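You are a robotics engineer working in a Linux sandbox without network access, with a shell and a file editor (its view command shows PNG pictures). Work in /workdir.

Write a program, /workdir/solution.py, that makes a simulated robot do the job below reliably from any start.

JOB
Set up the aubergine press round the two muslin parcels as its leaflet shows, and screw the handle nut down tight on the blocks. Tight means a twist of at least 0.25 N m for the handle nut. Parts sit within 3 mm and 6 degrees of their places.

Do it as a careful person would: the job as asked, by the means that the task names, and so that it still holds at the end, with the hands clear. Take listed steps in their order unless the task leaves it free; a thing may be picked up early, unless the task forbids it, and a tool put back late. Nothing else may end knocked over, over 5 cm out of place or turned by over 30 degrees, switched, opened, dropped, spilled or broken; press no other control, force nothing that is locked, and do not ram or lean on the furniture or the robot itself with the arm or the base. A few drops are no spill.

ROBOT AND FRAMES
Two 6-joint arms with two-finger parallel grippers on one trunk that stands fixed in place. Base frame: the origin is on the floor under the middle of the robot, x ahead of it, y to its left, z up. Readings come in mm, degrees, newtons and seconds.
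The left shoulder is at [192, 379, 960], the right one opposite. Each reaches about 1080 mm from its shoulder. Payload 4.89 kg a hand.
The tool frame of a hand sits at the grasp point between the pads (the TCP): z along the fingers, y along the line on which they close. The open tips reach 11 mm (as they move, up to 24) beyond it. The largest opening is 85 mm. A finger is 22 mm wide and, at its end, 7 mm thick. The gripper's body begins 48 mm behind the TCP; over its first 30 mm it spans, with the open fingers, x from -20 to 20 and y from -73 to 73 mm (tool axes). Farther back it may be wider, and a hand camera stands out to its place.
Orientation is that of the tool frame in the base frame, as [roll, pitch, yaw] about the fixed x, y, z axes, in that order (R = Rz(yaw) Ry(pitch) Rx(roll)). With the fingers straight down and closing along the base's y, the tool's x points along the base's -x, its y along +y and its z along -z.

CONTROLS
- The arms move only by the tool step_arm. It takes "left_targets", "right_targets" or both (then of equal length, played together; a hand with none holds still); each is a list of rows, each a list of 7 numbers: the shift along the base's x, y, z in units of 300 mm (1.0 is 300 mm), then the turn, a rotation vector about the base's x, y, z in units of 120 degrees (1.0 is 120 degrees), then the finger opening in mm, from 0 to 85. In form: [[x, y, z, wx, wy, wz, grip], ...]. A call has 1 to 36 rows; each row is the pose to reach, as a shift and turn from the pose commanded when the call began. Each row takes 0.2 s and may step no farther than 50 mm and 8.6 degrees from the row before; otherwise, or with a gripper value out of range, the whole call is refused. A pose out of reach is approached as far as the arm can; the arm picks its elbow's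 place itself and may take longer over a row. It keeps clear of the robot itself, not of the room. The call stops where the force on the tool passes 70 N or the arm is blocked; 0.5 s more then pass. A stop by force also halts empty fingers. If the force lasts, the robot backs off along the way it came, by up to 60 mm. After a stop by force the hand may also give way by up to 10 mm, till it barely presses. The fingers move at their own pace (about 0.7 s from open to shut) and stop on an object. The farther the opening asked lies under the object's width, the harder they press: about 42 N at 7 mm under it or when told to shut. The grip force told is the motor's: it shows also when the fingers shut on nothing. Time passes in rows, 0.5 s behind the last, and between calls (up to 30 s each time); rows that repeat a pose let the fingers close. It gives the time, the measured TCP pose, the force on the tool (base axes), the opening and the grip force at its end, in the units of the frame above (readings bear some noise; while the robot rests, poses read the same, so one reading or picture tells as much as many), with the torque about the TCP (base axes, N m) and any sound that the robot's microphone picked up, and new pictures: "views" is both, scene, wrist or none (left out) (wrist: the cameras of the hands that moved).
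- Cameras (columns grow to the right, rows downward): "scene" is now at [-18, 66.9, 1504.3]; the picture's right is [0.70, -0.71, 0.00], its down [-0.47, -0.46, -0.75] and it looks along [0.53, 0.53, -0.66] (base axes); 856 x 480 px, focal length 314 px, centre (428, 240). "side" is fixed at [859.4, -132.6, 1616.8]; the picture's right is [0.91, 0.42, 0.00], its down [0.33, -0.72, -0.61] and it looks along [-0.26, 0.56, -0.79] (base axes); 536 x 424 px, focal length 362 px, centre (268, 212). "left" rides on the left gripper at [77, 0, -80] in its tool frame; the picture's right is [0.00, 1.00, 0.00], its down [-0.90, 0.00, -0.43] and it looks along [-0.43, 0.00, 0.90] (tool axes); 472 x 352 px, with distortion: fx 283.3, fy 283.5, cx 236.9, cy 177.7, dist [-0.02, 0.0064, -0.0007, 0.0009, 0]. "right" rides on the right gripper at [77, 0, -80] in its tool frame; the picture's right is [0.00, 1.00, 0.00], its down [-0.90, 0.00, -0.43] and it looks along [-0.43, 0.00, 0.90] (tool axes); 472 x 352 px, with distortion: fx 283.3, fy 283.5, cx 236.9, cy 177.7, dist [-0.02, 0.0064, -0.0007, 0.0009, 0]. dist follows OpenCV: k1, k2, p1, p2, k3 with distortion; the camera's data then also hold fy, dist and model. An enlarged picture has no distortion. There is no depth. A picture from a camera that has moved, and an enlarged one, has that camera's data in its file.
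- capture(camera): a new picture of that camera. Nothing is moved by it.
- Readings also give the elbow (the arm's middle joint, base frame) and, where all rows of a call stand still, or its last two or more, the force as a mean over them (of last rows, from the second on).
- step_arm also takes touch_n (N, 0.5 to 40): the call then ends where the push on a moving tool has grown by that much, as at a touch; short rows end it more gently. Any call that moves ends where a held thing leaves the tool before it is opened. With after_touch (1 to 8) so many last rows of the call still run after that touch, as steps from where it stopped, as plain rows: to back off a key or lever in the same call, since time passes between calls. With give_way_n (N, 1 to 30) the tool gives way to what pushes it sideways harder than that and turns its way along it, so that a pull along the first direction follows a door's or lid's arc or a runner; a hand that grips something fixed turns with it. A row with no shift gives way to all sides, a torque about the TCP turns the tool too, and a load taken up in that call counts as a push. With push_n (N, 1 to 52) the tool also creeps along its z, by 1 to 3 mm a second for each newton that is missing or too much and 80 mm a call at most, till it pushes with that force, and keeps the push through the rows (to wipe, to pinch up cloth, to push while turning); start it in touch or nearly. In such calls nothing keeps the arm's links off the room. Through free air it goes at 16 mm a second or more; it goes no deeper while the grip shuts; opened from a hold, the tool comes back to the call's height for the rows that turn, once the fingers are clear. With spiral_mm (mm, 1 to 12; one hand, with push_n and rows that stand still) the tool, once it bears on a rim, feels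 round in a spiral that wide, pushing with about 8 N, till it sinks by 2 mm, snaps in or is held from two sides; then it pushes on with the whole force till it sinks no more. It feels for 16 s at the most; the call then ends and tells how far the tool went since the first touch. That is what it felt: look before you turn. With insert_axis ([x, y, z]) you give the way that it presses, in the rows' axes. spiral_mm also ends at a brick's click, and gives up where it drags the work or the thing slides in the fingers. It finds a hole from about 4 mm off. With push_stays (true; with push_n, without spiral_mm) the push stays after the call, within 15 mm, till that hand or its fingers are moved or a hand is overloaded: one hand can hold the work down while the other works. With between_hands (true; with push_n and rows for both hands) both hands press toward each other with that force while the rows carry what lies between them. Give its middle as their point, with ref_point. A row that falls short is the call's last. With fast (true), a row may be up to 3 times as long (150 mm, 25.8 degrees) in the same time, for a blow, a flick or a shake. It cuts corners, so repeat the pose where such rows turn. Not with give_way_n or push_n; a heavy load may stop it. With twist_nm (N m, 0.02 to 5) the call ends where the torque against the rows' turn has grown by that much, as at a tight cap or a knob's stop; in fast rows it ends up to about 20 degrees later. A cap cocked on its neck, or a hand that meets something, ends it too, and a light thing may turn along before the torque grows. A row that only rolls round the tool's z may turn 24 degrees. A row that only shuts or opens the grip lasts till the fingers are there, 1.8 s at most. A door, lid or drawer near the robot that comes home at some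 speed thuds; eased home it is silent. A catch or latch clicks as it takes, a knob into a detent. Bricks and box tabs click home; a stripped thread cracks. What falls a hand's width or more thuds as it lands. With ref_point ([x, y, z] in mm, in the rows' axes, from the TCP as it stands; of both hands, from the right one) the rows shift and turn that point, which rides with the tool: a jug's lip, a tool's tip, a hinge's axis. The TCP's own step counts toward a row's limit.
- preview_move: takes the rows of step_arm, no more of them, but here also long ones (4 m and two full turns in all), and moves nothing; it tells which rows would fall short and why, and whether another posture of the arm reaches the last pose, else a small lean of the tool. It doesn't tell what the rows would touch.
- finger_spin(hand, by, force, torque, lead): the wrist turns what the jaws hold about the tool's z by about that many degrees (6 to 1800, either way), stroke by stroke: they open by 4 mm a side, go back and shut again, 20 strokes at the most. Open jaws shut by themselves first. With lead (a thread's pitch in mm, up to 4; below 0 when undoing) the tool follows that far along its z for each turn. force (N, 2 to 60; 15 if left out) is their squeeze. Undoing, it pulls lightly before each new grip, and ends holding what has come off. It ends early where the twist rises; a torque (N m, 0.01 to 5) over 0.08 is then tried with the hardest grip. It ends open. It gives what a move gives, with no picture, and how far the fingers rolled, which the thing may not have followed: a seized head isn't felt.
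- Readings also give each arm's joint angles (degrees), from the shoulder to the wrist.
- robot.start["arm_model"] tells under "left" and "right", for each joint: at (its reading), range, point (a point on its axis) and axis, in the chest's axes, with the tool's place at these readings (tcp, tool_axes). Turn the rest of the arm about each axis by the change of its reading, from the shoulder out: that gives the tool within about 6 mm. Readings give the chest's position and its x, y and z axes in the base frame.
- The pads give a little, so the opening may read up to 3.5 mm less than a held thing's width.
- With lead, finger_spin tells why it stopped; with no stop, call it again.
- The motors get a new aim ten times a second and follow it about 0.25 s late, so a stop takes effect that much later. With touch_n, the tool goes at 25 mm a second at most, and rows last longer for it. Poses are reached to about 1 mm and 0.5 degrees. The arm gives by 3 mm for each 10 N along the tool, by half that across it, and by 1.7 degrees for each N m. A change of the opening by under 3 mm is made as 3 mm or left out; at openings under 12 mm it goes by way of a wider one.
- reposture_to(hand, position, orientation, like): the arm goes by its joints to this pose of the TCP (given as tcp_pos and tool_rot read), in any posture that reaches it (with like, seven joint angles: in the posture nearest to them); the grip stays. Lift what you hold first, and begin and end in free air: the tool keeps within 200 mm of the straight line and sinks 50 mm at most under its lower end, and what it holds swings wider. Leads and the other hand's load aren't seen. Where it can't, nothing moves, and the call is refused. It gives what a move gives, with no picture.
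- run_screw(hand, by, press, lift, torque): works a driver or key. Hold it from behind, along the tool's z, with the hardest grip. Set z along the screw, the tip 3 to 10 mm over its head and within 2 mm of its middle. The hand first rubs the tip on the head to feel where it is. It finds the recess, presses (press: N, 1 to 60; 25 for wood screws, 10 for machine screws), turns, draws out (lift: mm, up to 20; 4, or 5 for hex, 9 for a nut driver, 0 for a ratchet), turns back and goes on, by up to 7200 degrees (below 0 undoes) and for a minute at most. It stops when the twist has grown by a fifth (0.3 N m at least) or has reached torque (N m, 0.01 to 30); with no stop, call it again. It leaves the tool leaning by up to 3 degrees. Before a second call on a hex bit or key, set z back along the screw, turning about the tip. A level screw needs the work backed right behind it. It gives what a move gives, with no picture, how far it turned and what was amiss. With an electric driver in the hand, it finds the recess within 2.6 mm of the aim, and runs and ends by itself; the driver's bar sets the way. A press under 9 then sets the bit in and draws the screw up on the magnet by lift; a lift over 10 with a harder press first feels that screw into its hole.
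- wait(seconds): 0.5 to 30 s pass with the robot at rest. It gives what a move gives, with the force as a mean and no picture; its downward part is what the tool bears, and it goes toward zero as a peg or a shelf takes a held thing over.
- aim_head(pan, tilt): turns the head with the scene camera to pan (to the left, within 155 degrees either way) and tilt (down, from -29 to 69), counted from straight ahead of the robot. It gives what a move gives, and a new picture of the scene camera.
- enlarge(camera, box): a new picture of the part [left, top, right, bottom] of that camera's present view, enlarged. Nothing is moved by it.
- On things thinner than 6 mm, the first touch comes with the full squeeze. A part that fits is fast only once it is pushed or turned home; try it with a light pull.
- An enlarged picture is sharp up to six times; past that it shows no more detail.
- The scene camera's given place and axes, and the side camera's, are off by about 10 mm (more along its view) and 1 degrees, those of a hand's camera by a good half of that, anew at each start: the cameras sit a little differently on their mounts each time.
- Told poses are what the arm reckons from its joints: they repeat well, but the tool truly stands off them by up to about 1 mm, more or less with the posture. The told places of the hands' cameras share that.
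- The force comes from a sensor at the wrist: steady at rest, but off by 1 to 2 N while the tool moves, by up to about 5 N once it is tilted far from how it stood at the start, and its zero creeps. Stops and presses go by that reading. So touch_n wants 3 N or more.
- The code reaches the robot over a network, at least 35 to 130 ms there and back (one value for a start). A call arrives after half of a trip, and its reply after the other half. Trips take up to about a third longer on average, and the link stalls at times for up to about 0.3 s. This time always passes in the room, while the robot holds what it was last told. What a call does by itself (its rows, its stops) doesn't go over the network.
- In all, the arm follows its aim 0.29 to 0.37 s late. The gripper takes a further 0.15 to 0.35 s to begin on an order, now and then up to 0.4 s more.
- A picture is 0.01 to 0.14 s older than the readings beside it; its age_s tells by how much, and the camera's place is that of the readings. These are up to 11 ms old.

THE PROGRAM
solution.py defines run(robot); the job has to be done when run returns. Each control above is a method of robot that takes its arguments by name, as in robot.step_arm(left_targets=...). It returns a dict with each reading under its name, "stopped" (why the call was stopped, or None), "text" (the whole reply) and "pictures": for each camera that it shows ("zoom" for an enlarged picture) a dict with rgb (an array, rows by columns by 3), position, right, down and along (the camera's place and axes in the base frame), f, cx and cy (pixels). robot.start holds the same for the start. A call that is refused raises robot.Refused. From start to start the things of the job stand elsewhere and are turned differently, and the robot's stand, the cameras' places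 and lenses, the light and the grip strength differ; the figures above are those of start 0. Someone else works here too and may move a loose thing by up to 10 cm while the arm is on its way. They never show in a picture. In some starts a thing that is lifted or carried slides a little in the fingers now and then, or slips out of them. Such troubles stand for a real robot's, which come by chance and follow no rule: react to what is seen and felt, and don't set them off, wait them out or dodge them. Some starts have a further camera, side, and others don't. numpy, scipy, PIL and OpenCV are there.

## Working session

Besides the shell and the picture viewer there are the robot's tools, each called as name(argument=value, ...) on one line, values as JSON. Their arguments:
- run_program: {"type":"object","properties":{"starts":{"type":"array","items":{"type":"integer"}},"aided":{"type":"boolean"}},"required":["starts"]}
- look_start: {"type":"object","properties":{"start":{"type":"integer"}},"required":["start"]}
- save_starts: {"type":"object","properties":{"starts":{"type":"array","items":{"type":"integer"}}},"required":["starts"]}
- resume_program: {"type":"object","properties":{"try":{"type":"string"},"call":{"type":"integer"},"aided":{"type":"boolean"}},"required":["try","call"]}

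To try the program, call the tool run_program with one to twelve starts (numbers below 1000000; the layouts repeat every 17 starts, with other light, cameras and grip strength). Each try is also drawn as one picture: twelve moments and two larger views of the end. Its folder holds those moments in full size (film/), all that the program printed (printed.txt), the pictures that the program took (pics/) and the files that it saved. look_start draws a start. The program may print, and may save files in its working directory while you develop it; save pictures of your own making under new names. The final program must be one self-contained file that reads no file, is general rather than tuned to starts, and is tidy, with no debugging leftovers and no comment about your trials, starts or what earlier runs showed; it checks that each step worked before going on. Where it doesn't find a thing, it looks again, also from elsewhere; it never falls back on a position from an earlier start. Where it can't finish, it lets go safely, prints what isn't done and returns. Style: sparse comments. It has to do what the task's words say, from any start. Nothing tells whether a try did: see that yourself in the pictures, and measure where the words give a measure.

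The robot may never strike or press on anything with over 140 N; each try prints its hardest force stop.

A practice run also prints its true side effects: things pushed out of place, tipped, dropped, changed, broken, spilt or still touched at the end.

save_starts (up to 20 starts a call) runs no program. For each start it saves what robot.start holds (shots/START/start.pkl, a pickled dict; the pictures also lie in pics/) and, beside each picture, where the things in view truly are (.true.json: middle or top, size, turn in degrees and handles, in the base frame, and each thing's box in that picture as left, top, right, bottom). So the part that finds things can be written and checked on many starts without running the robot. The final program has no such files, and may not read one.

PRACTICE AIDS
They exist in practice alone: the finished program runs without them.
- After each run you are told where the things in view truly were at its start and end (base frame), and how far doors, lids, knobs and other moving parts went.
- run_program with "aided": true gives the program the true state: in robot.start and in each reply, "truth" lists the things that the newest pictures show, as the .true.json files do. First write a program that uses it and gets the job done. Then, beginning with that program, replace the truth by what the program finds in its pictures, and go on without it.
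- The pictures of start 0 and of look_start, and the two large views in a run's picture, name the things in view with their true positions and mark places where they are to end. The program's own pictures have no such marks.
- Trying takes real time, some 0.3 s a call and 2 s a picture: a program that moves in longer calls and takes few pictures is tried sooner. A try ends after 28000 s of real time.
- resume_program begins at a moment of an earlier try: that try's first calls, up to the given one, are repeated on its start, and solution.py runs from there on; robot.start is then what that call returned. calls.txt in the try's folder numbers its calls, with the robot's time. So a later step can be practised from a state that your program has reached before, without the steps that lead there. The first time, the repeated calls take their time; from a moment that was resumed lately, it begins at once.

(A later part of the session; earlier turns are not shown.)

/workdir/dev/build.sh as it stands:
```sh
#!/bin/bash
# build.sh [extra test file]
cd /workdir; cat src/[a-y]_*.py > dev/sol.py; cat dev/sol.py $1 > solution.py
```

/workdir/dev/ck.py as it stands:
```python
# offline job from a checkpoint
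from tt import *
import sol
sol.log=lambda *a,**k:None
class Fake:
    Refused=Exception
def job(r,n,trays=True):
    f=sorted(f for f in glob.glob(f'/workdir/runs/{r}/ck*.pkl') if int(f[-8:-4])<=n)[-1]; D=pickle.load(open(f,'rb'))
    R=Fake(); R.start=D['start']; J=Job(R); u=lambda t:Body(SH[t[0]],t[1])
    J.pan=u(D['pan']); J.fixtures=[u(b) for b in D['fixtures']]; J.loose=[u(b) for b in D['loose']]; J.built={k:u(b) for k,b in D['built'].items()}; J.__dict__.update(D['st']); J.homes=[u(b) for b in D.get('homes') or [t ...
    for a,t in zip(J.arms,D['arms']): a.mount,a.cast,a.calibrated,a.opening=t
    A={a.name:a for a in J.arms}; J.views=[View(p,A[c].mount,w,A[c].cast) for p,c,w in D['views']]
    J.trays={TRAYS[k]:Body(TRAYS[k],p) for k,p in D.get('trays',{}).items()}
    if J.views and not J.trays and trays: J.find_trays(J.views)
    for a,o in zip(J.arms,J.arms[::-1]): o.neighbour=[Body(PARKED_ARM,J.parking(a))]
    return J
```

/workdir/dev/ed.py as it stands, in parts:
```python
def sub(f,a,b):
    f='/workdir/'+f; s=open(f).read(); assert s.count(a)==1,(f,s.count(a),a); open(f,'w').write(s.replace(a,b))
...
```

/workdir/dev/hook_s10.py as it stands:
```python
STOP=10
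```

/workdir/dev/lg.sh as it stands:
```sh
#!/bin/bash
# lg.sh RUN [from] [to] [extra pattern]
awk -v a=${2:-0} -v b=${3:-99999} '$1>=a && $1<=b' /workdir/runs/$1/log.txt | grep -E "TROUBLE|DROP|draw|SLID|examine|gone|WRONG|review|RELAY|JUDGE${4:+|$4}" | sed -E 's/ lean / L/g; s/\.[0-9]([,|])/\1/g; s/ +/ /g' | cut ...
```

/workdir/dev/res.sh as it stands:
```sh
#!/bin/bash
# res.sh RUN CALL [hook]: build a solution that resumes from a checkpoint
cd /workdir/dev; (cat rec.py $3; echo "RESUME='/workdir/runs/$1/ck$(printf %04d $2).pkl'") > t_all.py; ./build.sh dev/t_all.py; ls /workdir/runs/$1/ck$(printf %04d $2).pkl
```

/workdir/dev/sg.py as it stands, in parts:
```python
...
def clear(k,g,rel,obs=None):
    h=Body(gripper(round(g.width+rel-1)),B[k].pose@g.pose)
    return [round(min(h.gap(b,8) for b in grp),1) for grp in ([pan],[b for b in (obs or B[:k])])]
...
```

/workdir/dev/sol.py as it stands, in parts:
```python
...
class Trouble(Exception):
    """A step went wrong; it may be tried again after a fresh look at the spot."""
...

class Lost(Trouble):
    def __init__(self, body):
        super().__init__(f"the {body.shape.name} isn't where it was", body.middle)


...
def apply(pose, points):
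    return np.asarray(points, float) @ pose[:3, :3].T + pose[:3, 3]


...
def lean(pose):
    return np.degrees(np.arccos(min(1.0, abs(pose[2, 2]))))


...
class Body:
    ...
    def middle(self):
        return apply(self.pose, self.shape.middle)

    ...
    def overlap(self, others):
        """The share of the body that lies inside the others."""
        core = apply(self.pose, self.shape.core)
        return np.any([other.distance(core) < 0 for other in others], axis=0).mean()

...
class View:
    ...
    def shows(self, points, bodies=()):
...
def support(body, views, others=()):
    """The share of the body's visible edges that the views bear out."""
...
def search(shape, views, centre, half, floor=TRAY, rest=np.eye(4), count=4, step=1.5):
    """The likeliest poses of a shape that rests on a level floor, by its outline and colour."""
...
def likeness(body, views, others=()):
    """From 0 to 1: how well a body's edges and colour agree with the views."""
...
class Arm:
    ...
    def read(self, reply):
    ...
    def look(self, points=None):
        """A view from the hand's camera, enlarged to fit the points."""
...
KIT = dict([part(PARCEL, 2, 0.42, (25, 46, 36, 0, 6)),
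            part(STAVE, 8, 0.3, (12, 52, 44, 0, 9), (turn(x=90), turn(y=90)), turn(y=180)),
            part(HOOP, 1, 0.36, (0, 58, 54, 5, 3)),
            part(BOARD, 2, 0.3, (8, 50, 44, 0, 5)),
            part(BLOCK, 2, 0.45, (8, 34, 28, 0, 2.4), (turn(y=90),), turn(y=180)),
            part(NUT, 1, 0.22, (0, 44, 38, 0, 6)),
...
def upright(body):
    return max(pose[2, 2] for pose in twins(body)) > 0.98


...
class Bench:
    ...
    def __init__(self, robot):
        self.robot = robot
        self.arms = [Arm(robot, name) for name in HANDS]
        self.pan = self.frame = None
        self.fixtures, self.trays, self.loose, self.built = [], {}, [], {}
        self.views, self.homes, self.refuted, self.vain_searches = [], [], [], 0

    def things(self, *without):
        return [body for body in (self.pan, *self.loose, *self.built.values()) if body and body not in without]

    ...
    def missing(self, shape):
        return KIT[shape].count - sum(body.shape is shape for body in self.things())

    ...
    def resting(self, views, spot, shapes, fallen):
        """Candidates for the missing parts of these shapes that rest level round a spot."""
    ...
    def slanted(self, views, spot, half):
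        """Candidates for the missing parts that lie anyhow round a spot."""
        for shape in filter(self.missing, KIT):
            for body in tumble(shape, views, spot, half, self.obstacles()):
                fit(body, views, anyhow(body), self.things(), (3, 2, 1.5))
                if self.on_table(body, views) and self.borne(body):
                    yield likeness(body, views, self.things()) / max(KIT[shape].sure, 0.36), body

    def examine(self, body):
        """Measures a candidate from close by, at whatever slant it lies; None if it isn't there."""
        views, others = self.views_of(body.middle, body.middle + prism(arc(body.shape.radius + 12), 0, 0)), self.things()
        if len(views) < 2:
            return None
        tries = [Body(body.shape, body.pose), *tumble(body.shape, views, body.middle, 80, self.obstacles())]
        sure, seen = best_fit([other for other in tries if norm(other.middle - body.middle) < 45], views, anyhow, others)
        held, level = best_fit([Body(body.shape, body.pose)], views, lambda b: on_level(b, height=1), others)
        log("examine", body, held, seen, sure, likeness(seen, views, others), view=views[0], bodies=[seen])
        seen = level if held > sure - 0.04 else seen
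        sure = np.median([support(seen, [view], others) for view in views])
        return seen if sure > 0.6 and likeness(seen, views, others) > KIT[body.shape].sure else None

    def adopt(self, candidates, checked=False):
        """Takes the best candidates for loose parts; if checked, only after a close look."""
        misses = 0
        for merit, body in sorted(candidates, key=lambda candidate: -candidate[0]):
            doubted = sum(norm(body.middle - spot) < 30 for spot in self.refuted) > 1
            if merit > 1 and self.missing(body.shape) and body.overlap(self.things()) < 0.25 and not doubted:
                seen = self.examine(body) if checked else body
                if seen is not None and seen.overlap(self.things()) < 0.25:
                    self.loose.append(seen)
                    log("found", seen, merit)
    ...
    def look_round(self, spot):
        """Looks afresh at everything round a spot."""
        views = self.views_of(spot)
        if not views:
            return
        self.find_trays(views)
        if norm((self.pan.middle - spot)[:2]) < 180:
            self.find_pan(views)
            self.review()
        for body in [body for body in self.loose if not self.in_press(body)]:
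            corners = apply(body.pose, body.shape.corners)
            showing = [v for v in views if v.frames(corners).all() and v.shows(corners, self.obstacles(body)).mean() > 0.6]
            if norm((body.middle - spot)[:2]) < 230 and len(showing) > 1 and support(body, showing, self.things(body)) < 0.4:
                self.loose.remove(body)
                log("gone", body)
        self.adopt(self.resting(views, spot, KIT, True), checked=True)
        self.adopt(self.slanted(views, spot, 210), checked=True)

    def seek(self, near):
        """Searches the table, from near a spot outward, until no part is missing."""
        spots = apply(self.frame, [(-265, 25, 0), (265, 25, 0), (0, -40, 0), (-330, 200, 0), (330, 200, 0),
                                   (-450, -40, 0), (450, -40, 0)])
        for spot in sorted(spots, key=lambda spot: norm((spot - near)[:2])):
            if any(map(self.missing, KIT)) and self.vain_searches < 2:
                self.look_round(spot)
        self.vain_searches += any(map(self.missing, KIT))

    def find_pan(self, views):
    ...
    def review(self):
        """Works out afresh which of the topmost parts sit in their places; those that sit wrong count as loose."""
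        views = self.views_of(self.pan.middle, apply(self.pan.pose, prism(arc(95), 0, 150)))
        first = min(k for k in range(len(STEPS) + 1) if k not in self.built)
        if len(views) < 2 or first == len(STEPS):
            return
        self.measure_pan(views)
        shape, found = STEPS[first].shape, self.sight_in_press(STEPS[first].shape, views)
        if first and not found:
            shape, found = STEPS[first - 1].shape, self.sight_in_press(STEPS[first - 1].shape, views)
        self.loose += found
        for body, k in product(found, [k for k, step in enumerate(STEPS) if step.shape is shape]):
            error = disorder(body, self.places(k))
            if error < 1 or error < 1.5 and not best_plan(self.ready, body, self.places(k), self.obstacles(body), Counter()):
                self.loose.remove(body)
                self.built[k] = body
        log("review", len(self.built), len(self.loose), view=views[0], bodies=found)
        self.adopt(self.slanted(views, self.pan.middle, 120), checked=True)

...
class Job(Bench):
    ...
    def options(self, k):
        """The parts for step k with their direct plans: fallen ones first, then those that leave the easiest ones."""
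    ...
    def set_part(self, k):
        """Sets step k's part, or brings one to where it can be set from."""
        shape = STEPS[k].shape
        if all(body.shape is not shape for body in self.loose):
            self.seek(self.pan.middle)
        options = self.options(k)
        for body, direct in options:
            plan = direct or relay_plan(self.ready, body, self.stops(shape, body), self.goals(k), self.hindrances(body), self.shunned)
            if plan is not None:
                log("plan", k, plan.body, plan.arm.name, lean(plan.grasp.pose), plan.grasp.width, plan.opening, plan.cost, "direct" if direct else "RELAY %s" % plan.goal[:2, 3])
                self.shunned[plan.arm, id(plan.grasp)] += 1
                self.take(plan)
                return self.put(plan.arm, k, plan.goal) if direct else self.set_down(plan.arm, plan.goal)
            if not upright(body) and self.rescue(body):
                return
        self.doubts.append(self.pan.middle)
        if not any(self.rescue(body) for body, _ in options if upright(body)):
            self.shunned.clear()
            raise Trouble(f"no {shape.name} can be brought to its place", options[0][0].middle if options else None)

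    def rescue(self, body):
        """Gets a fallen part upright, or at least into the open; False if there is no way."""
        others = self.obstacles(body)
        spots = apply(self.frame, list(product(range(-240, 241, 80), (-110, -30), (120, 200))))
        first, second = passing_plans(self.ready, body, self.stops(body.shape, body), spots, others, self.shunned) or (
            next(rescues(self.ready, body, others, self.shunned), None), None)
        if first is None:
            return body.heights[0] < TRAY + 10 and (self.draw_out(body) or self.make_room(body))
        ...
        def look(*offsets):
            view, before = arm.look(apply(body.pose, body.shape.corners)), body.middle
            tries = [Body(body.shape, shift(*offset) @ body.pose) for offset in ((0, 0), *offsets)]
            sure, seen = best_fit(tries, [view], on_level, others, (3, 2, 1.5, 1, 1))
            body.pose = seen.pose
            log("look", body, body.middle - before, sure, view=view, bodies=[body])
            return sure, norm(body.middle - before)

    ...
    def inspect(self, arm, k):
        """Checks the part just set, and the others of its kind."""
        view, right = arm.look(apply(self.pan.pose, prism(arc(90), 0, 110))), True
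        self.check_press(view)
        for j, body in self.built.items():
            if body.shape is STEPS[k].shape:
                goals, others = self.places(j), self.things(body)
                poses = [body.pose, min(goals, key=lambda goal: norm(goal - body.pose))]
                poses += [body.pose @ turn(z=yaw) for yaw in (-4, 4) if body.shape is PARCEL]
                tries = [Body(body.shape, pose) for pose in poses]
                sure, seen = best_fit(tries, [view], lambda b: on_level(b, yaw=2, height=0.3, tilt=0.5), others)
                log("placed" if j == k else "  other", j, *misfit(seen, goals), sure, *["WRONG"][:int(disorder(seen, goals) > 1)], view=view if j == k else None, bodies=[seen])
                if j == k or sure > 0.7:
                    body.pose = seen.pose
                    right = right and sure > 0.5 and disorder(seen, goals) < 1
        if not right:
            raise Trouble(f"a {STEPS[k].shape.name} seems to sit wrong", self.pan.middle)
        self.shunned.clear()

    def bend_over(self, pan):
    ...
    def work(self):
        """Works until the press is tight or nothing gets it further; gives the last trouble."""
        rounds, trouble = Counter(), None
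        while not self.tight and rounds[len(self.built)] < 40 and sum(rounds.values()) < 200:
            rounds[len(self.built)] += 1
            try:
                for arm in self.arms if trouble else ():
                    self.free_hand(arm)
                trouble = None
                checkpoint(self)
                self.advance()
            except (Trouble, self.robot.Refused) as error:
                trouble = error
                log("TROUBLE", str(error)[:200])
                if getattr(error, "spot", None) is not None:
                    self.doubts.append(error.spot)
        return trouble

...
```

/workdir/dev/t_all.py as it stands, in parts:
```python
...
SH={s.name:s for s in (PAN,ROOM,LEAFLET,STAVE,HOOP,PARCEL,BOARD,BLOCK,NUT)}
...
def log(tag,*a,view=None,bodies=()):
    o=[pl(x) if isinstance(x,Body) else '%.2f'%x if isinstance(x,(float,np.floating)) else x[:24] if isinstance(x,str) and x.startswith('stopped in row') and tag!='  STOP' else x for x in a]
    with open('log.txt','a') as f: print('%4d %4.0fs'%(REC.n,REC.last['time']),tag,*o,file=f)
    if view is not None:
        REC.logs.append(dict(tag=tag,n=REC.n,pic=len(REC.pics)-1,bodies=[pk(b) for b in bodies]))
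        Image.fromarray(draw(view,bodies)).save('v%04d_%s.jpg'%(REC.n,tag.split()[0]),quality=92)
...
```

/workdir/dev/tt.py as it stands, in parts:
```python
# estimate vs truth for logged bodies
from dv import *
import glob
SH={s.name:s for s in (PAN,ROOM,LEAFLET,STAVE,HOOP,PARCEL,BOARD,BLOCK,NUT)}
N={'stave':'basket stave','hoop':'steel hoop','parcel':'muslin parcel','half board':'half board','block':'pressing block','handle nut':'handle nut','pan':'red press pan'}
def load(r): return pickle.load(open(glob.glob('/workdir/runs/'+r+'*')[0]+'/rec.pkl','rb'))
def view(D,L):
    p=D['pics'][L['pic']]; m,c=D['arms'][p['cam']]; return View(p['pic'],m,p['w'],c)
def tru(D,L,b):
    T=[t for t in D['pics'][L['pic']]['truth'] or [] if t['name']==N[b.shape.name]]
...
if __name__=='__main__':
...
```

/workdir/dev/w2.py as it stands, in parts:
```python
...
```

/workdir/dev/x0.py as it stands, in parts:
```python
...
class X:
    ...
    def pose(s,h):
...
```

resume_program(try="035_start35", call=225)

```text
start 35: the program ran to its end; ended at 3261 s after 773 calls; force stops 0; side effects: none; picture: runs/037_start35/film.png
truly, at the start (base frame, mm): red press pan middle [761.0, -116.0, 813.0], turned -88.0 degrees; basket stave middle [796.0, 260.0, 795.0], turned -51.0 degrees; basket stave middle [832.0, 177.0, 795.0], turned -91.0 degrees; basket stave middle [729.0, 259.0, 795.0], turned 60.0 degrees; basket stave middle [735.0, 33.0, 795.0], turned -36.0 degrees; basket stave middle [871.0, 174.0, 795.0], turned -175.0 degrees; basket stave middle [984.0, 184.0, 790.0], turned -88.0 degrees; basket stave middle [862.0, 227.0, 795.0], turned -106.0 degrees; basket stave middle [871.0, 27.0, 795.0], turned -12.0 degrees; steel hoop middle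 [718.0, 149.0, 754.0], turned -91.0 degrees; muslin parcel middle [879.0, -318.0, 771.0], turned -89.0 degrees; half board middle [810.0, -319.0, 758.0], turned -89.0 degrees; pressing block middle [708.0, -287.0, 757.0], turned -89.0 degrees; muslin parcel middle [881.0, -433.0, 771.0], turned -89.0 degrees; half board middle [812.0, -435.0, 758.0], turned -89.0 degrees; pressing block middle [709.0, -339.0, 757.0], turned -89.0 degrees
truly, at the end (base frame, mm): red press pan middle [761.0, -116.0, 813.0], turned -88.0 degrees; basket stave middle [768.0, -62.0, 802.0], turned 2.0 degrees; basket stave middle [730.0, -79.0, 802.0], turned -133.0 degrees; basket stave middle [807.0, -76.0, 802.0], turned -43.0 degrees; basket stave middle [808.0, -153.0, 802.0], turned 47.0 degrees; basket stave middle [868.0, 109.0, 751.0], turned 174.0 degrees; basket stave middle [1048.0, 165.0, 748.0], turned -111.0 degrees; basket stave middle [824.0, -114.0, 802.0], turned -88.0 degrees; basket stave middle [771.0, -170.0, 802.0], turned 2.0 degrees; steel hoop middle [722.0, 146.0, 754.0], turned -92.0 degrees; muslin parcel middle [796.0, -115.0, 792.0], turned -88.0 degrees; half board middle [810.0, -319.0, 758.0], turned -89.0 degrees; pressing block middle [708.0, -287.0, 757.0], turned -89.0 degrees; muslin parcel middle [744.0, -118.0, 792.0], turned 93.0 degrees; half board middle [812.0, -435.0, 758.0], turned -89.0 degrees; pressing block middle [709.0, -339.0, 757.0], turned -89.0 degrees
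NOT DONE no stave can be brought to its place ['2 x stave not set', '1 x hoop not set', '2 x half board not set', '2 x block not set', '1 x handle nut not set', "the nut isn't tight"] 8 t=3261 ["the right arm didn't arrive (stopped in row ", "the stave isn't where it was", "the stave isn't where it was", "the stave isn't where it was", "the stave isn't where it was", "the stave isn't where it was", 'no stave can be brought to its place', 'no stave can be brought to its place', 'no stave can be brought to its place', 'no stave can be brought to its place', 'no stave can be brought to its place', 'no stave can be brought to its place', 'no stave can be brought to its place', 'no stave can be brought to its place', 'no stave can be brought to its place', 'no stave can be brought to its place', 'no stave can be brought to its place', 'no stave can be brought to its place', 'no stave can be brought to its place', 'no stave can be brought to its place']
```

```bash
cd /workdir/dev; ./lg.sh 037_start35 0 99999 'rescue|plan|bite|pass|set_down|STOP' | grep -v review | head -90
```

```text
 229 704s draw stave(942,-12,745|87.9 L90.0) [-31.82 -31.82] right 20.00 [ 0.43 -0.1 0.57] [0.6 1. 0.4] stopped in row 15 (right
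 230 707s drawn [-32.87 -32.6 0.47] [2.1 2. 4.7] None
 246 755s examine stave(908,-46,746|88.8 L90.0) 0.90 stave(909,-45,744|88.8 L89.7) 0.95 0.84
 246 755s plan 2 stave(909,-45,744|88.8 L89.7) right 60.00 32 48 11.15 direct
 249 771s bite 69 75
 254 781s STOP stopped in row 28 (right hand): the held thing left the tool; the commanded pose is now the measured one
 254 781s TROUBLE the right arm didn't arrive (stopped in row 28 (right hand): the held thing left the tool; the commanded pose is now the measured on
 276 832s examine stave(766,-232,794|-73.5 L22.0) 0.42 stave(773,-217,799|1.7 L27.1) 0.73 0.53
 276 832s plan 2 stave(773,-217,799|1.7 L27.1) right 0.00 12 28 0.83 direct
 279 846s TROUBLE the stave isn't where it was
 314 947s examine stave(772,-214,800|-176.8 L18.5) 0.42 stave(771,-212,801|0.0 L33.1) 0.96 0.69
 314 947s plan 2 stave(771,-212,801|0.0 L33.1) right 0.00 12 28 2.33 direct
 317 965s bite 264 264
 328 981s plan 3 stave(736,31,795|144.3 L0.0) right 0.00 12 28 0.83 direct
 338 1033s hold [-0.03 0.08 -3.95 -0.01 0.05 -0.01] 0.74 12.10 [3.9 0. ] 0.75 0.55 SLID
 343 1042s plan 4 stave(730,258,795|60.5 L0.0) right 20.00 12 28 3.26 direct
 346 1078s TROUBLE the stave isn't where it was
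 358 1099s gone stave(864,225,795|73.5 L0.0)
 358 1099s gone hoop(719,148,754|-0.0 L0.0)
 364 1115s examine hoop(722,145,754|-0.0 L0.0) 0.92 hoop(723,145,753|-0.0 L0.3) 0.93 0.70
 370 1133s examine stave(861,67,761|-16.2 L90.0) 0.34 stave(872,108,773|160.4 L82.9) 0.61 0.46
 376 1149s examine stave(845,94,761|52.5 L90.0) 0.31 stave(859,108,801|-96.4 L38.2) 0.55 0.45
 382 1166s examine stave(932,202,751|77.6 L90.0) 0.56 stave(930,203,761|-102.8 L78.5) 0.95 0.78
 384 1200s draw stave(770,219,750|71.5 L90.0) [-5.36 12.93] left 5.00 [ 0.12 -0.01 1.54] [-0.7 -1.2 1.3] stopped in row 16 (left 
 385 1202s drawn [-5.78 15.09 1.54] [ 0.3 -3.9 5.5] None
 398 1229s examine stave(764,234,751|71.6 L90.0) 0.89 stave(764,234,749|71.6 L89.9) 0.90 0.77
 398 1229s rescue stave(930,203,761|-102.8 L78.5) 0.20 left 1.99 32 47 PASS [650.22 67.72 812.79] 59.25 32 [661.1 -35.93 740. ]
 401 1249s bite 132 131
 411 1272s pass [-0.18 0.11 -0.58 0.17 -0.01 -0.04] 32.00 [-0.1 0.8 -2.7] None
 416 1284s hold [-0.42 0.18 -5.27 -0.04 -0. -0. ] 0.83 32.00 [5.2 0. ] 0.88 0.10 SLID
 417 1289s set_down [ 0.42 0.08 -7.09 0.23 0.15 0. ] [ 1.1 1.1 -1.9] stopped in row 21 (right
 437 1338s examine stave(660,-32,786|-179.4 L0.2) 0.95 stave(661,-34,788|179.9 L0.0) 0.95 0.83
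 437 1338s plan 4 stave(764,234,750|71.6 L90.0) left 50.00 32 36 13.33 RELAY [ 641.89 -176.57]
 442 1370s bite 63 66
 449 1386s set_down [-0.02 -0.4 -0.69 -0.27 0.15 0.02] [ 0.3 -1.8 2.8] stopped in row 21 (left 
 451 1390s plan 4 stave(872,108,773|160.4 L82.9) left 45.00 12 28 8.41 RELAY [ 901.89 -156.57]
 454 1427s bite 281 281
 458 1432s TROUBLE the stave isn't where it was
 475 1475s examine stave(869,108,761|173.8 L88.4) 0.59 stave(873,108,770|175.0 L89.7) 0.69 0.58
 475 1475s plan 4 stave(873,108,770|175.0 L89.7) left 60.00 12 16 13.18 RELAY [901.89 -56.57]
 479 1516s TROUBLE the stave isn't where it was
 496 1559s examine stave(868,108,763|-2.2 L85.4) 0.61 stave(868,108,760|-2.4 L85.8) 0.57 0.49
 509 1608s examine stave(663,-26,800|-7.4 L1.5) 0.35 stave(663,-25,801|-3.0 L1.6) 0.35 0.09
 515 1626s examine stave(665,-23,804|1.4 L2.4) 0.34 stave(658,-30,837|179.3 L21.6) 0.44 0.08
 523 1648s gone stave(833,176,795|89.0 L0.0)
 529 1663s examine stave(836,170,795|86.8 L0.0) 0.77 stave(836,171,794|87.9 L0.6) 0.75 0.60
 535 1680s examine stave(881,161,795|81.5 L0.0) 0.33 stave(882,165,783|98.5 L49.5) 0.49 0.16
 555 1754s examine stave(791,72,795|85.0 L0.0) 0.25 stave(791,72,794|86.5 L0.5) 0.24 0.04
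 561 1770s examine stave(801,54,795|82.0 L0.0) 0.27 stave(801,54,795|80.9 L0.7) 0.27 0.04
 568 1801s examine stave(796,-293,771|-89.0 L82.2) 0.37 stave(793,-296,772|-11.2 L88.2) 0.57 0.26
 581 1833s examine stave(830,139,795|83.0 L0.0) 0.42 stave(860,130,826|-111.5 L47.1) 0.53 0.34
 587 1849s examine stave(848,169,795|86.3 L0.0) 0.58 stave(848,170,796|87.3 L0.1) 0.57 0.24
 593 1874s examine stave(838,129,797|-92.5 L32.9) 0.30 stave(868,119,792|111.1 L59.3) 0.57 0.36
 593 1874s plan 4 stave(868,119,792|111.1 L59.3) right 30.00 12 28 3.39 direct
 597 1893s TROUBLE the stave isn't where it was
 621 1957s examine stave(875,151,761|40.2 L90.0) 0.30 stave(869,108,764|-5.1 L89.0) 0.64 0.51
 621 1957s plan 4 stave(661,-34,787|180.0 L0.2) right 0.00 12 28 0.83 direct
 636 2017s plan 5 stave(642,-176,790|120.0 L0.0) right 0.00 12 28 0.83 direct
 650 2072s plan 6 stave(797,259,795|129.1 L0.0) left 0.00 12 28 0.95 direct
 660 2120s hold [-6.36 -0.21 -1.1 0.01 4.34 -0.04] 0.75 12.10 [ 1.3 -4.5] 0.47 0.31 SLID
 665 2130s plan 7 stave(837,171,794|88.5 L0.0) left 0.00 12 28 0.83 direct
 679 2184s TROUBLE no stave can be brought to its place
 703 2262s TROUBLE no stave can be brought to its place
 727 2342s TROUBLE no stave can be brought to its place
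 751 2422s TROUBLE no stave can be brought to its place
 775 2502s TROUBLE no stave can be brought to its place
 799 2582s TROUBLE no stave can be brought to its place
 823 2663s TROUBLE no stave can be brought to its place
 847 2743s TROUBLE no stave can be brought to its place
 871 2823s TROUBLE no stave can be brought to its place
 895 2902s TROUBLE no stave can be brought to its place
 919 2982s TROUBLE no stave can be brought to its place
 943 3061s TROUBLE no stave can be brought to its place
 967 3141s TROUBLE no stave can be brought to its place
 991 3220s TROUBLE no stave can be brought to its place
```

```bash
cd /workdir/dev; python3 w2.py 037_start35 690; python3 w1.py 037_start35 690; awk '$1>=679 && $1<=704' ../runs/037_start35/log.txt | cut -c1-160
```

```text
stave(870,109,750|174 L90) in tray [31.1 81.3 10.5] dir [-1.    0.06 -0.  ] corners [-19.8  62.1   4.5] [ 82.  100.4  16.5]
24 [[-0.0, 4.0], [-2.0, 4.0], [-4.0, 4.0], [-11.0, 4.0], [-90.0, -4.0], [-45.0, -2.0], [-110.0, -4.0], [-15.0, -7.0], [-5.0, -6.0], [-2.0, -6.0], [0.0, -6.0], [3.0, -5.0], [7.0, -7.0], [19.0, -7.0], [48.0, 2.0], [45.0, 2.0], [9.0, 4.0], [3.0, 3.0], [1.0, 4.0], [-90.0, -0.0], [-45.0, -0.0], [-110.0, -0.0], [48.0, 0.0], [45.0, 0.0]]
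stave(869,109,764|-5 L89) in tray [30.9 80.7 24.1] dir [ 1.   -0.06  0.02] corners [-19.9  61.8   8. ] [81.7 99.7 40.2]
27 [[-1.0, 16.0], [-8.0, 16.0], [-19.0, 18.0], [-47.0, 17.0], [-42.0, 16.0], [-90.0, -4.0], [-45.0, -2.0], [-110.0, -4.0], [-16.0, -8.0], [-7.0, -7.0], [-3.0, -8.0], [0.0, -6.0], [3.0, -7.0], [7.0, -7.0], [19.0, -7.0], [90.0, 4.0], [45.0, 2.0], [118.0, 5.0], [38.0, 18.0], [15.0, 16.0], [6.0, 17.0], [-90.0, -0.0], [-45.0, -0.0], [-110.0, -0.0], [90.0, 0.0], [45.0, 0.0], [118.0, 0.0]]
   frees [-19.  18.] left 32 39 1.2s drag True
   frees [-47.  17.] left 32 39 0.7s drag True
   frees [-42.  16.] left 32 39 1.4s drag True
   frees [90.  4.] left 32 39 1.0s drag True
   frees [118.   5.] left 32 39 0.7s drag True
   frees [90.  0.] left 32 39 1.0s drag True
   frees [118.   0.] left 32 39 0.7s drag True
[('hoop(723,146,754|-0 L0)', array([  0., -67.,  14.]))]
690 trays [array([-247.,   33.,   -4.]), array([274.,  -2.,  -1.])] ['stave(870,109,750|174 L90)', 'stave(869,109,764|-5 L89)']
   in tray frame [array([31., 81., 11.])] gap [np.float64(2.9), 30.0]
   in tray frame [array([31., 81., 24.])] gap [np.float64(3.7), 30.0]
  make_room
  make_room
  TROUBLE no stave can be brought to its place
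  46 s []
 679 2184s pan [-0.19 -0.17  0.22] 0.82
 679 2184s   other 2 [-0.02 -0.1  -0.06] 0.34 0.91
 679 2184s   other 3 [ 0.18 -0.55 -0.01] 0.18 0.82
 679 2184s   other 4 [1.12 0.41 0.01] 0.57 1.00
 679 2184s   other 5 [0.76 0.92 0.  ] 0.41 0.91
 679 2184s   other 6 [ 0.37  0.82 -0.  ] 0.52 0.73
 679 2184s placed 7 [0.46 0.05 0.02] 0.22 0.92
 679 2184s === ck 8
 679 2184s TROUBLE no stave can be brought to its place
 684 2222s === ck 8
 690 2230s tray [-0.72 -0.36 -0.  ] 0.74
 690 2230s === ck 8
 697 2247s tray [-0.91  0.27  0.05] 0.89
 697 2247s find_pan pan(761.7,-115.9,812.5|-88.5 lean 0.0) 0.89
 703 2262s pan [ 0.18 -0.16  0.17] 0.79
 703 2262s   in press stave(807.1,-76.1,801.4|137.8 lean 0.1) 0.83 [ 0.09  0.28 -0.08] 1.09
 703 2262s   in press stave(809.0,-153.3,801.4|46.8 lean 0.1) 0.81 [-0.24 -0.23 -0.09] 0.13
 703 2262s   in press stave(730.2,-78.9,801.4|47.0 lean 0.5) 0.80 [-0.1  -0.27 -0.1 ] 0.59
 703 2262s   in press stave(768.3,-61.7,801.3|-178.5 lean 0.3) 0.75 [ 0.12 -0.07 -0.18] 0.32
 703 2262s   in press stave(824.3,-114.2,801.4|91.2 lean 0.6) 0.69 [ 0.32  0.04 -0.11] 0.78
 703 2262s   in press stave(771.4,-170.1,801.4|2.6 lean 0.5) 0.66 [ 0.04 -0.01 -0.12] 0.99
 703 2262s review 8 8
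 703 2262s === ck 8
 703 2262s TROUBLE no stave can be brought to its place
```

View /workdir/runs/037_start35/film.png

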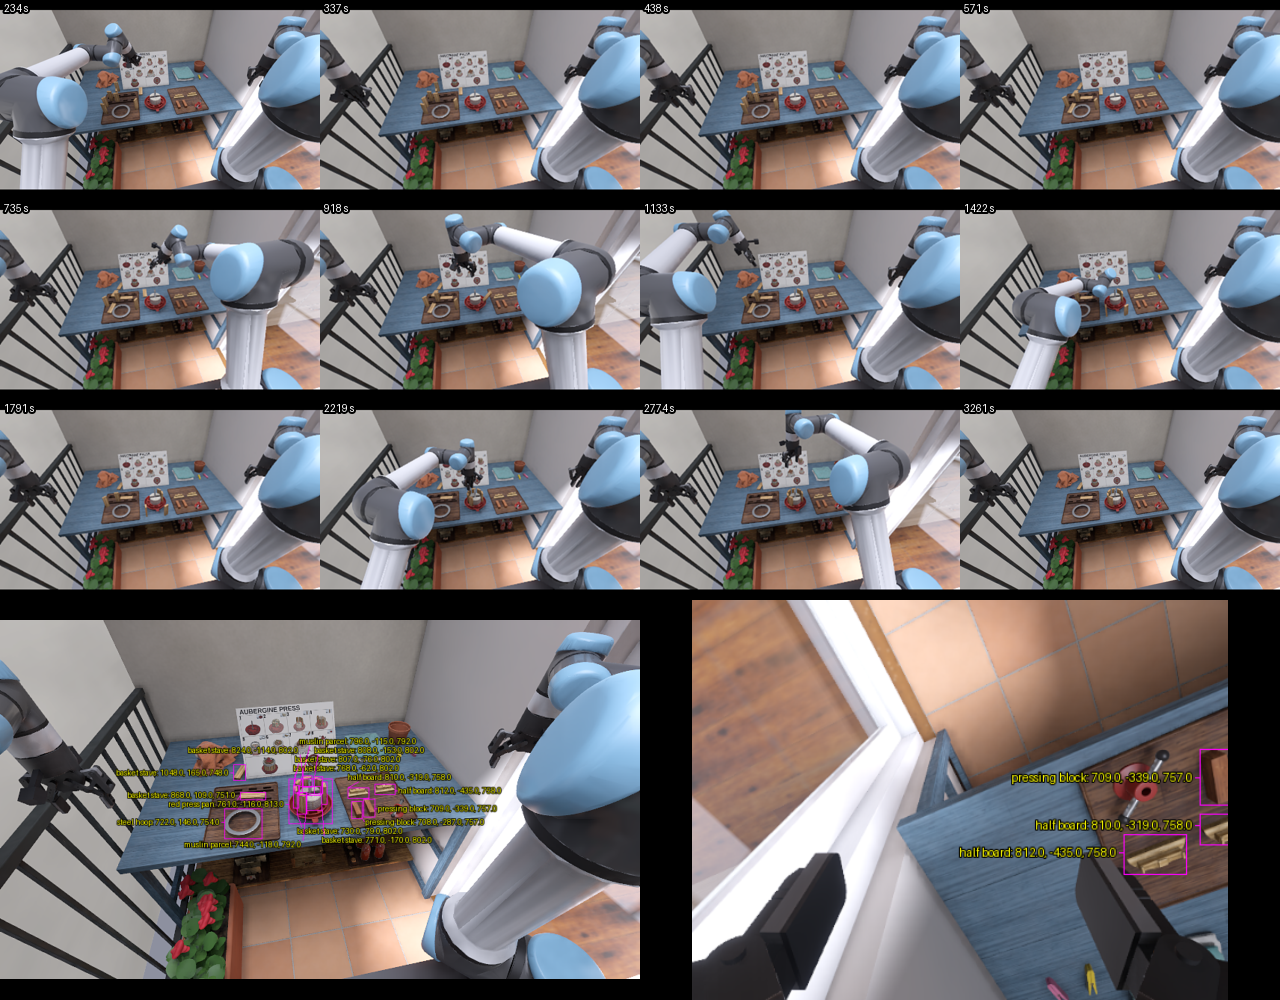

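```bash
cd /workdir/dev; cat > w3.py <<'E'
import glob,re
rows=[]
for d in sorted(glob.glob('/workdir/runs/0[23]*')):
    try: L=open(d+'/log.txt').read().split('\n')
    except: continue
    for i,l in enumerate(L):
        if ' examine ' in l:
            m=re.match(r'\s*(\d+).*examine (.*?)\(.*\) ([\d.]+) .*?\((.*?)\|.*lean ([\d.]+)\) ([\d.]+) ([\d.]+)',l)
            if not m: continue
            ok=' found ' in L[i+1]
            fate=''
            if ok:
                p=re.search(r'\((.*?)\|',L[i+1]).group(1)
                for j in range(i+2,len(L)):
                    if p in L[j] and any(t in L[j] for t in(' plan ',' rescue ',' draw ',' gone ')):
                        fate=L[j].split()[2]
                        for k in L[j+1:j+8]:
                            if ' look ' in k: fate+=' look '+k.split()[-1]; break
                        break
                rows.append((float(m.group(6)),float(m.group(7)),d.split('/')[-1],m.group(1),m.group(2),m.group(5),fate))
rows.sort()
print(len(rows))
for r in rows[:42]: print(*r)
E
python3 w3.py
```

```text
164
0.55 0.33 021_start12 470 stave 7.5 plan look 0.52
0.56 0.36 034_start35 388 stave 89.9 plan look 0.86
0.57 0.35 022_start12 932 stave 7.3 plan look 0.55
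0.57 0.35 028_start9 159 stave 6.4 gone
0.57 0.35 035_start35 269 stave 89.2 
0.57 0.36 037_start35 593 stave 59.3 plan look 0.38
0.58 0.42 021_start12 362 stave 7.6 plan look 0.58
0.58 0.42 034_start35 190 stave 65.3 rescue look 0.55
0.58 0.46 034_start35 289 stave 78.2 gone
0.59 0.43 034_start35 422 stave 89.8 
0.59 0.46 034_start35 140 stave 65.6 rescue look 0.44
0.61 0.46 037_start35 370 stave 82.9 plan look 0.63
0.63 0.44 028_start9 267 stave 8.7 gone
0.63 0.55 028_start9 329 stave 0.6 gone
0.64 0.51 037_start35 621 stave 89.0 
0.65 0.57 034_start39 272 parcel 11.3 
0.65 0.63 034_start39 1090 parcel 3.0 rescue look 0.63
0.66 0.58 028_start9 253 stave 0.4 gone
0.68 0.41 021_start12 1264 hoop 83.1 
0.69 0.58 037_start35 475 stave 89.7 plan look 0.59
0.69 0.67 034_start39 862 parcel 1.0 rescue look 0.57
0.71 0.54 028_start9 200 stave 5.9 gone
0.71 0.61 028_start6 178 stave 0.3 plan look 0.98
0.72 0.54 028_start9 305 stave 5.2 plan look 0.71
0.73 0.48 022_start12 885 hoop 79.9 
0.73 0.53 037_start35 276 stave 27.1 plan look 0.53
0.73 0.66 028_start9 180 stave 0.2 plan look 1.00
0.74 0.68 020_start8 245 stave 0.2 plan look 1.00
0.75 0.6 037_start35 529 stave 0.6 plan look 0.94
0.75 0.63 032_start6 301 stave 89.4 plan look 0.53
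0.75 0.67 020_start12 132 stave 89.8 
0.76 0.67 028_start9 212 stave 0.1 plan look 0.86
0.77 0.6 034_start35 132 stave 0.4 gone
0.78 0.59 028_start9 100 stave 6.8 gone
0.78 0.62 028_start6 528 half board 0.5 gone
0.78 0.64 024_start30 221 half board 0.6 plan look 0.91
0.78 0.65 034_start35 277 stave 0.3 
0.78 0.69 028_start9 365 stave 0.2 plan look 0.98
0.78 0.75 034_start39 155 parcel 1.3 plan look 0.96
0.79 0.72 028_start9 286 block 3.4 gone
0.8 0.64 028_start6 468 half board 0.9 gone
0.8 0.69 034_start35 126 stave 0.3 gone
```

```bash
cd /workdir/dev; cat > w4.py <<'E'
from ck import *
import re
out=[]
for r in ('037_start35','035_start35','034_start35','034_start39','032_start6','036_start35'):
    D=load(r); txt=open(f'/workdir/runs/{r}/log.txt').read().split('\n')
    cks=sorted(int(f[-8:-4]) for f in glob.glob(f'/workdir/runs/{r}/ck*.pkl'))
    for L in D['logs']:
        if L['tag']!='examine': continue
        i=next(i for i,l in enumerate(txt) if l.split()[:1]==[str(L['n'])] and ' examine ' in l)
        if ' found ' not in txt[i+1]: continue
        n=next((c for c in cks if c>=L['n']),None)
        if n is None: continue
        C=pickle.load(open(f'/workdir/runs/{r}/ck{n:04d}.pkl','rb')); u=lambda t:Body(SH[t[0]],t[1])
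        b=u(L['bodies'][0]); loose=[u(t) for t in C['loose']]; loose=[o for o in loose if norm(o.middle-b.middle)>7]
        others=loose+[u(C['pan'])]+[u(t) for t in C['built'].values()]
        V=[view(D,dict(pic=L['pic']-k)) for k in range(3)]
        core=apply(b.pose,b.shape.core)
        own=[v.shows(2*core-v.pose[:3,3],loose).mean() for v in V]
        S=[support(b,[v],others) for v in V]
        out.append((np.median(S),r[:3],L['n'],b.shape.name,b.middle.round(0),round(lean(b.pose)),np.round(S,2),np.round(own,2)))
for o in sorted(out,key=lambda o:o[0]):
    if o[0]<0.83 or max(o[-1])<0.7: print('%.2f'%o[0],*o[1:])
print(len(out))
E
python3 w4.py
```

```text
0.60 037 370 stave [872. 109. 774.] 83 [0.6  0.53 0.7 ] [0.   0.02 0.12]
0.62 035 269 stave [1011.  179.  745.] 89 [0.62 0.49 0.62] [0.75 0.75 0.75]
0.62 034 388 stave [850. 112. 792.] 90 [0.63 0.62 0.44] [0.5  0.   0.15]
0.62 037 621 stave [869. 109. 764.] 89 [0.92 0.41 0.62] [0.   0.   0.12]
0.62 037 593 stave [868. 120. 792.] 59 [0.38 0.71 0.62] [0.08 0.02 0.5 ]
0.63 034 289 stave [931. 206. 779.] 78 [0.63 0.69 0.43] [0.02 0.05 0.02]
0.64 034 1090 parcel [ 893. -191.  773.] 3 [0.84 0.58 0.64] [1. 1. 1.]
0.64 034 422 stave [851. 107. 789.] 90 [0.64 0.57 0.66] [0.42 0.05 0.1 ]
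0.67 034 862 parcel [ 887. -298.  772.] 1 [0.98 0.54 0.67] [1. 1. 1.]
0.69 034 140 stave [940. -11. 762.] 66 [0.75 0.69 0.34] [1. 1. 1.]
0.69 037 475 stave [874. 108. 771.] 90 [0.69 0.65 0.72] [0.   0.05 0.1 ]
0.69 034 190 stave [940. -11. 761.] 65 [0.76 0.69 0.3 ] [1. 1. 1.]
0.69 034 272 parcel [850.  33. 797.] 11 [0.75 0.66 0.69] [1. 1. 1.]
0.70 037 529 stave [837. 171. 794.] 1 [0.91 0.7  0.68] [1. 1. 1.]
0.79 032 301 stave [926.  67. 743.] 89 [1.   0.77 0.79] [1. 1. 1.]
0.79 034 164 stave [873. 173. 795.] 0 [1.   0.75 0.79] [1. 1. 1.]
0.80 034 444 stave [857. 107. 760.] 90 [0.8  1.   0.71] [0.  0.  0.3]
0.80 034 132 stave [834. 177. 794.] 0 [0.8  0.85 0.75] [1.   1.   0.82]
0.82 034 277 stave [838. 170. 794.] 0 [0.87 0.82 0.7 ] [1.   0.88 1.  ]
0.83 034 373 stave [857. 107. 759.] 90 [0.93 0.83 0.62] [0.   0.   0.48]
62
```

```bash
cd /workdir/dev; cp -r ../src src_037; cat > e5.py <<'E'
from ed import *
sub(A,'''class Lost(Trouble):''','''class DeadEnd(Trouble):
    pass


class Lost(Trouble):''')
sub(F,"self.views, self.homes, self.refuted, self.vain_searches = [], [], [], 0","self.views, self.homes, self.refuted, self.searched = [], [], [], False")
sub(F,'''        return seen if sure > 0.6 and likeness(seen, views, others) > KIT[body.shape].sure else None

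    def adopt(self, candidates, checked=False):
        """Takes the best candidates for loose parts; if checked, only after a close look."""
        misses = 0
        for merit, body in sorted(candidates, key=lambda candidate: -candidate[0]):
            doubted = sum(norm(body.middle - spot) < 30 for spot in self.refuted) > 1
            if merit > 1 and self.missing(body.shape) and body.overlap(self.things()) < 0.25 and not doubted:
                seen = self.examine(body) if checked else body
                if seen is not None and seen.overlap(self.things()) < 0.25:
''','''        if sure > 0.6 and likeness(seen, views, others) > KIT[body.shape].sure and self.distinct(seen, views):
            return seen
        return None

    def distinct(self, body, views):
        """Whether a candidate is more than a known part that lies at its place or in line with it."""
        core = apply(body.pose, body.shape.core)
        shares = [view.shows(2 * core - view.pose[:3, 3], self.loose).mean() for view in views]
        return body.overlap(self.things()) < 0.25 and (not views or np.median(shares) > 0.3)

    def adopt(self, candidates, views=()):
        """Takes the best candidates for loose parts; with the views that they come from, only after a close look."""
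        misses = 0
        for merit, body in sorted(candidates, key=lambda candidate: -candidate[0]):
            doubted = sum(norm(body.middle - spot) < 30 for spot in self.refuted) > 1
            if merit > 1 and self.missing(body.shape) and self.distinct(body, views) and not doubted:
                seen = self.examine(body) if views else body
                if seen is not None:
''')
sub(F,"self.adopt(self.resting(views, spot, KIT, True), checked=True)","self.adopt(self.resting(views, spot, KIT, True), views)")
sub(F,"self.adopt(self.slanted(views, spot, 210), checked=True)","self.adopt(self.slanted(views, spot, 210), views)")
sub(F,"self.adopt(self.slanted(views, self.pan.middle, 120), checked=True)","self.adopt(self.slanted(views, self.pan.middle, 120), views)")
sub(F,'''            if any(map(self.missing, KIT)) and self.vain_searches < 2:
                self.look_round(spot)
        self.vain_searches += any(map(self.missing, KIT))
''','''            if any(map(self.missing, KIT)) and not self.searched:
                self.look_round(spot)
        self.searched = any(map(self.missing, KIT))
''')
sub(F,'''        self.doubts.append(self.pan.middle)
        if not any(self.rescue(body) for body, _ in options if upright(body)):
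            self.shunned.clear()
            raise Trouble(f"no {shape.name} can be brought to its place", options[0][0].middle if options else None)
''','''        self.doubts.append(self.pan.middle)
        if not any(self.rescue(body) for body, _ in options if upright(body)):
            self.doubts += [body.middle for body, _ in options[:2]]
            self.loose = [body for body in self.loose if upright(body) or body.shape is not shape]
            self.refuted.clear()
            self.start_afresh()
            raise DeadEnd(f"no {shape.name} can be brought to its place")

    def start_afresh(self):
        self.shunned.clear()
        self.searched = False
''')
sub(F,'''seems to sit wrong", self.pan.middle)
        self.shunned.clear()
''','''seems to sit wrong", self.pan.middle)
        self.start_afresh()
''')
sub(F,'''                trouble = error
                log("TROUBLE"''','''                trouble = error
                rounds[len(self.built)] += 6 * isinstance(error, DeadEnd)
                log("TROUBLE"''')
sub(F,"rounds[len(self.built)] < 40 and","rounds[len(self.built)] < 48 and")
E
python3 e5.py; cat ed.py; grep -n "vain" ../src/*.py rec.py; ./res.sh 037_start35 684 hook_s10.py
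```

```text
def sub(f,a,b):
    f='/workdir/'+f; s=open(f).read(); assert s.count(a)==1,(f,s.count(a),a); open(f,'w').write(s.replace(a,b))
def cut(f,a,b,new):
    f='/workdir/'+f; s=open(f).read(); i=s.index(a); j=s.index(b,i) if b else len(s); open(f,'w').write(s[:i]+new+s[j:])
A,B,C,D,E,F=['src/'+n+'.py' for n in('a_shapes','b_vision','c_search','d_arm','e_grasps','f_job')]
/workdir/runs/037_start35/ck0684.pkl
```

resume_program(try="037_start35", call=684)

```text
start 35: the program ran to its end; ended at 4606 s after 646 calls; force stops 0; side effects: none; picture: runs/038_start35/film.png
truly, at the start (base frame, mm): red press pan middle [761.0, -116.0, 813.0], turned -88.0 degrees; basket stave middle [796.0, 260.0, 795.0], turned -51.0 degrees; basket stave middle [832.0, 177.0, 795.0], turned -91.0 degrees; basket stave middle [729.0, 259.0, 795.0], turned 60.0 degrees; basket stave middle [735.0, 33.0, 795.0], turned -36.0 degrees; basket stave middle [871.0, 174.0, 795.0], turned -175.0 degrees; basket stave middle [984.0, 184.0, 790.0], turned -88.0 degrees; basket stave middle [862.0, 227.0, 795.0], turned -106.0 degrees; basket stave middle [871.0, 27.0, 795.0], turned -12.0 degrees; steel hoop middle [718.0, 149.0, 754.0], turned -91.0 degrees; muslin parcel middle [879.0, -318.0, 771.0], turned -89.0 degrees; half board middle [810.0, -319.0, 758.0], turned -89.0 degrees; pressing block middle [708.0, -287.0, 757.0], turned -89.0 degrees; muslin parcel middle [881.0, -433.0, 771.0], turned -89.0 degrees; half board middle [812.0, -435.0, 758.0], turned -89.0 degrees; pressing block middle [709.0, -339.0, 757.0], turned -89.0 degrees
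truly, at the end (base frame, mm): red press pan middle [761.0, -116.0, 813.0], turned -88.0 degrees; basket stave middle [730.0, -79.0, 802.0], turned -133.0 degrees; basket stave middle [768.0, -62.0, 802.0], turned -178.0 degrees; basket stave middle [807.0, -77.0, 802.0], turned -43.0 degrees; basket stave middle [809.0, -153.0, 802.0], turned 47.0 degrees; basket stave middle [868.0, 109.0, 751.0], turned 174.0 degrees; basket stave middle [1048.0, 165.0, 748.0], turned -111.0 degrees; basket stave middle [823.0, -114.0, 802.0], turned -88.0 degrees; basket stave middle [771.0, -170.0, 802.0], turned -178.0 degrees; steel hoop middle [722.0, 146.0, 754.0], turned -92.0 degrees; muslin parcel middle [794.0, -118.0, 792.0], turned -84.0 degrees; half board middle [810.0, -319.0, 758.0], turned -89.0 degrees; pressing block middle [708.0, -287.0, 757.0], turned -89.0 degrees; muslin parcel middle [744.0, -118.0, 792.0], turned 93.0 degrees; half board middle [812.0, -435.0, 758.0], turned -89.0 degrees; pressing block middle [709.0, -339.0, 757.0], turned -89.0 degrees
    seen = self.examine(body) if views else body
           ~~~~~~~~~~~~^^^^^^
  File "solution.py", line 1476, in examine
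    views, others = self.views_of(body.middle, body.middle + prism(arc(body.shape.radius + 12), 0, 0)), self.things()
                    ~~~~~~~~~~~~~^^^^^^^^^^^^^^^^^^^^^^^^^^^^^^^^^^^^^^^^^^^^^^^^^^^^^^^^^^^^^^^^^^^^^
  File "solution.py", line 1439, in views_of
    views.append(arm.look(points))
                 ~~~~~~~~^^^^^^^^
  File "solution.py", line 928, in look
    picture = self.robot.enlarge(camera=self.name, box=np.r_[middle - half, middle + half].tolist())["pictures"]["zoom"]
              ~~~~~~~~~~~~~~~~~~^^^^^^^^^^^^^^^^^^^^^^^^^^^^^^^^^^^^^^^^^^^^^^^^^^^^^^^^^^^^^^^^^^^^
  File "solution.py", line 2222, in g
    if _time.time()-s.t0>CAP: raise TimeoutError('dev cap')
                              ^^^^^^^^^^^^^^^^^^^^^^^^^^^^^
TimeoutError: dev cap
```

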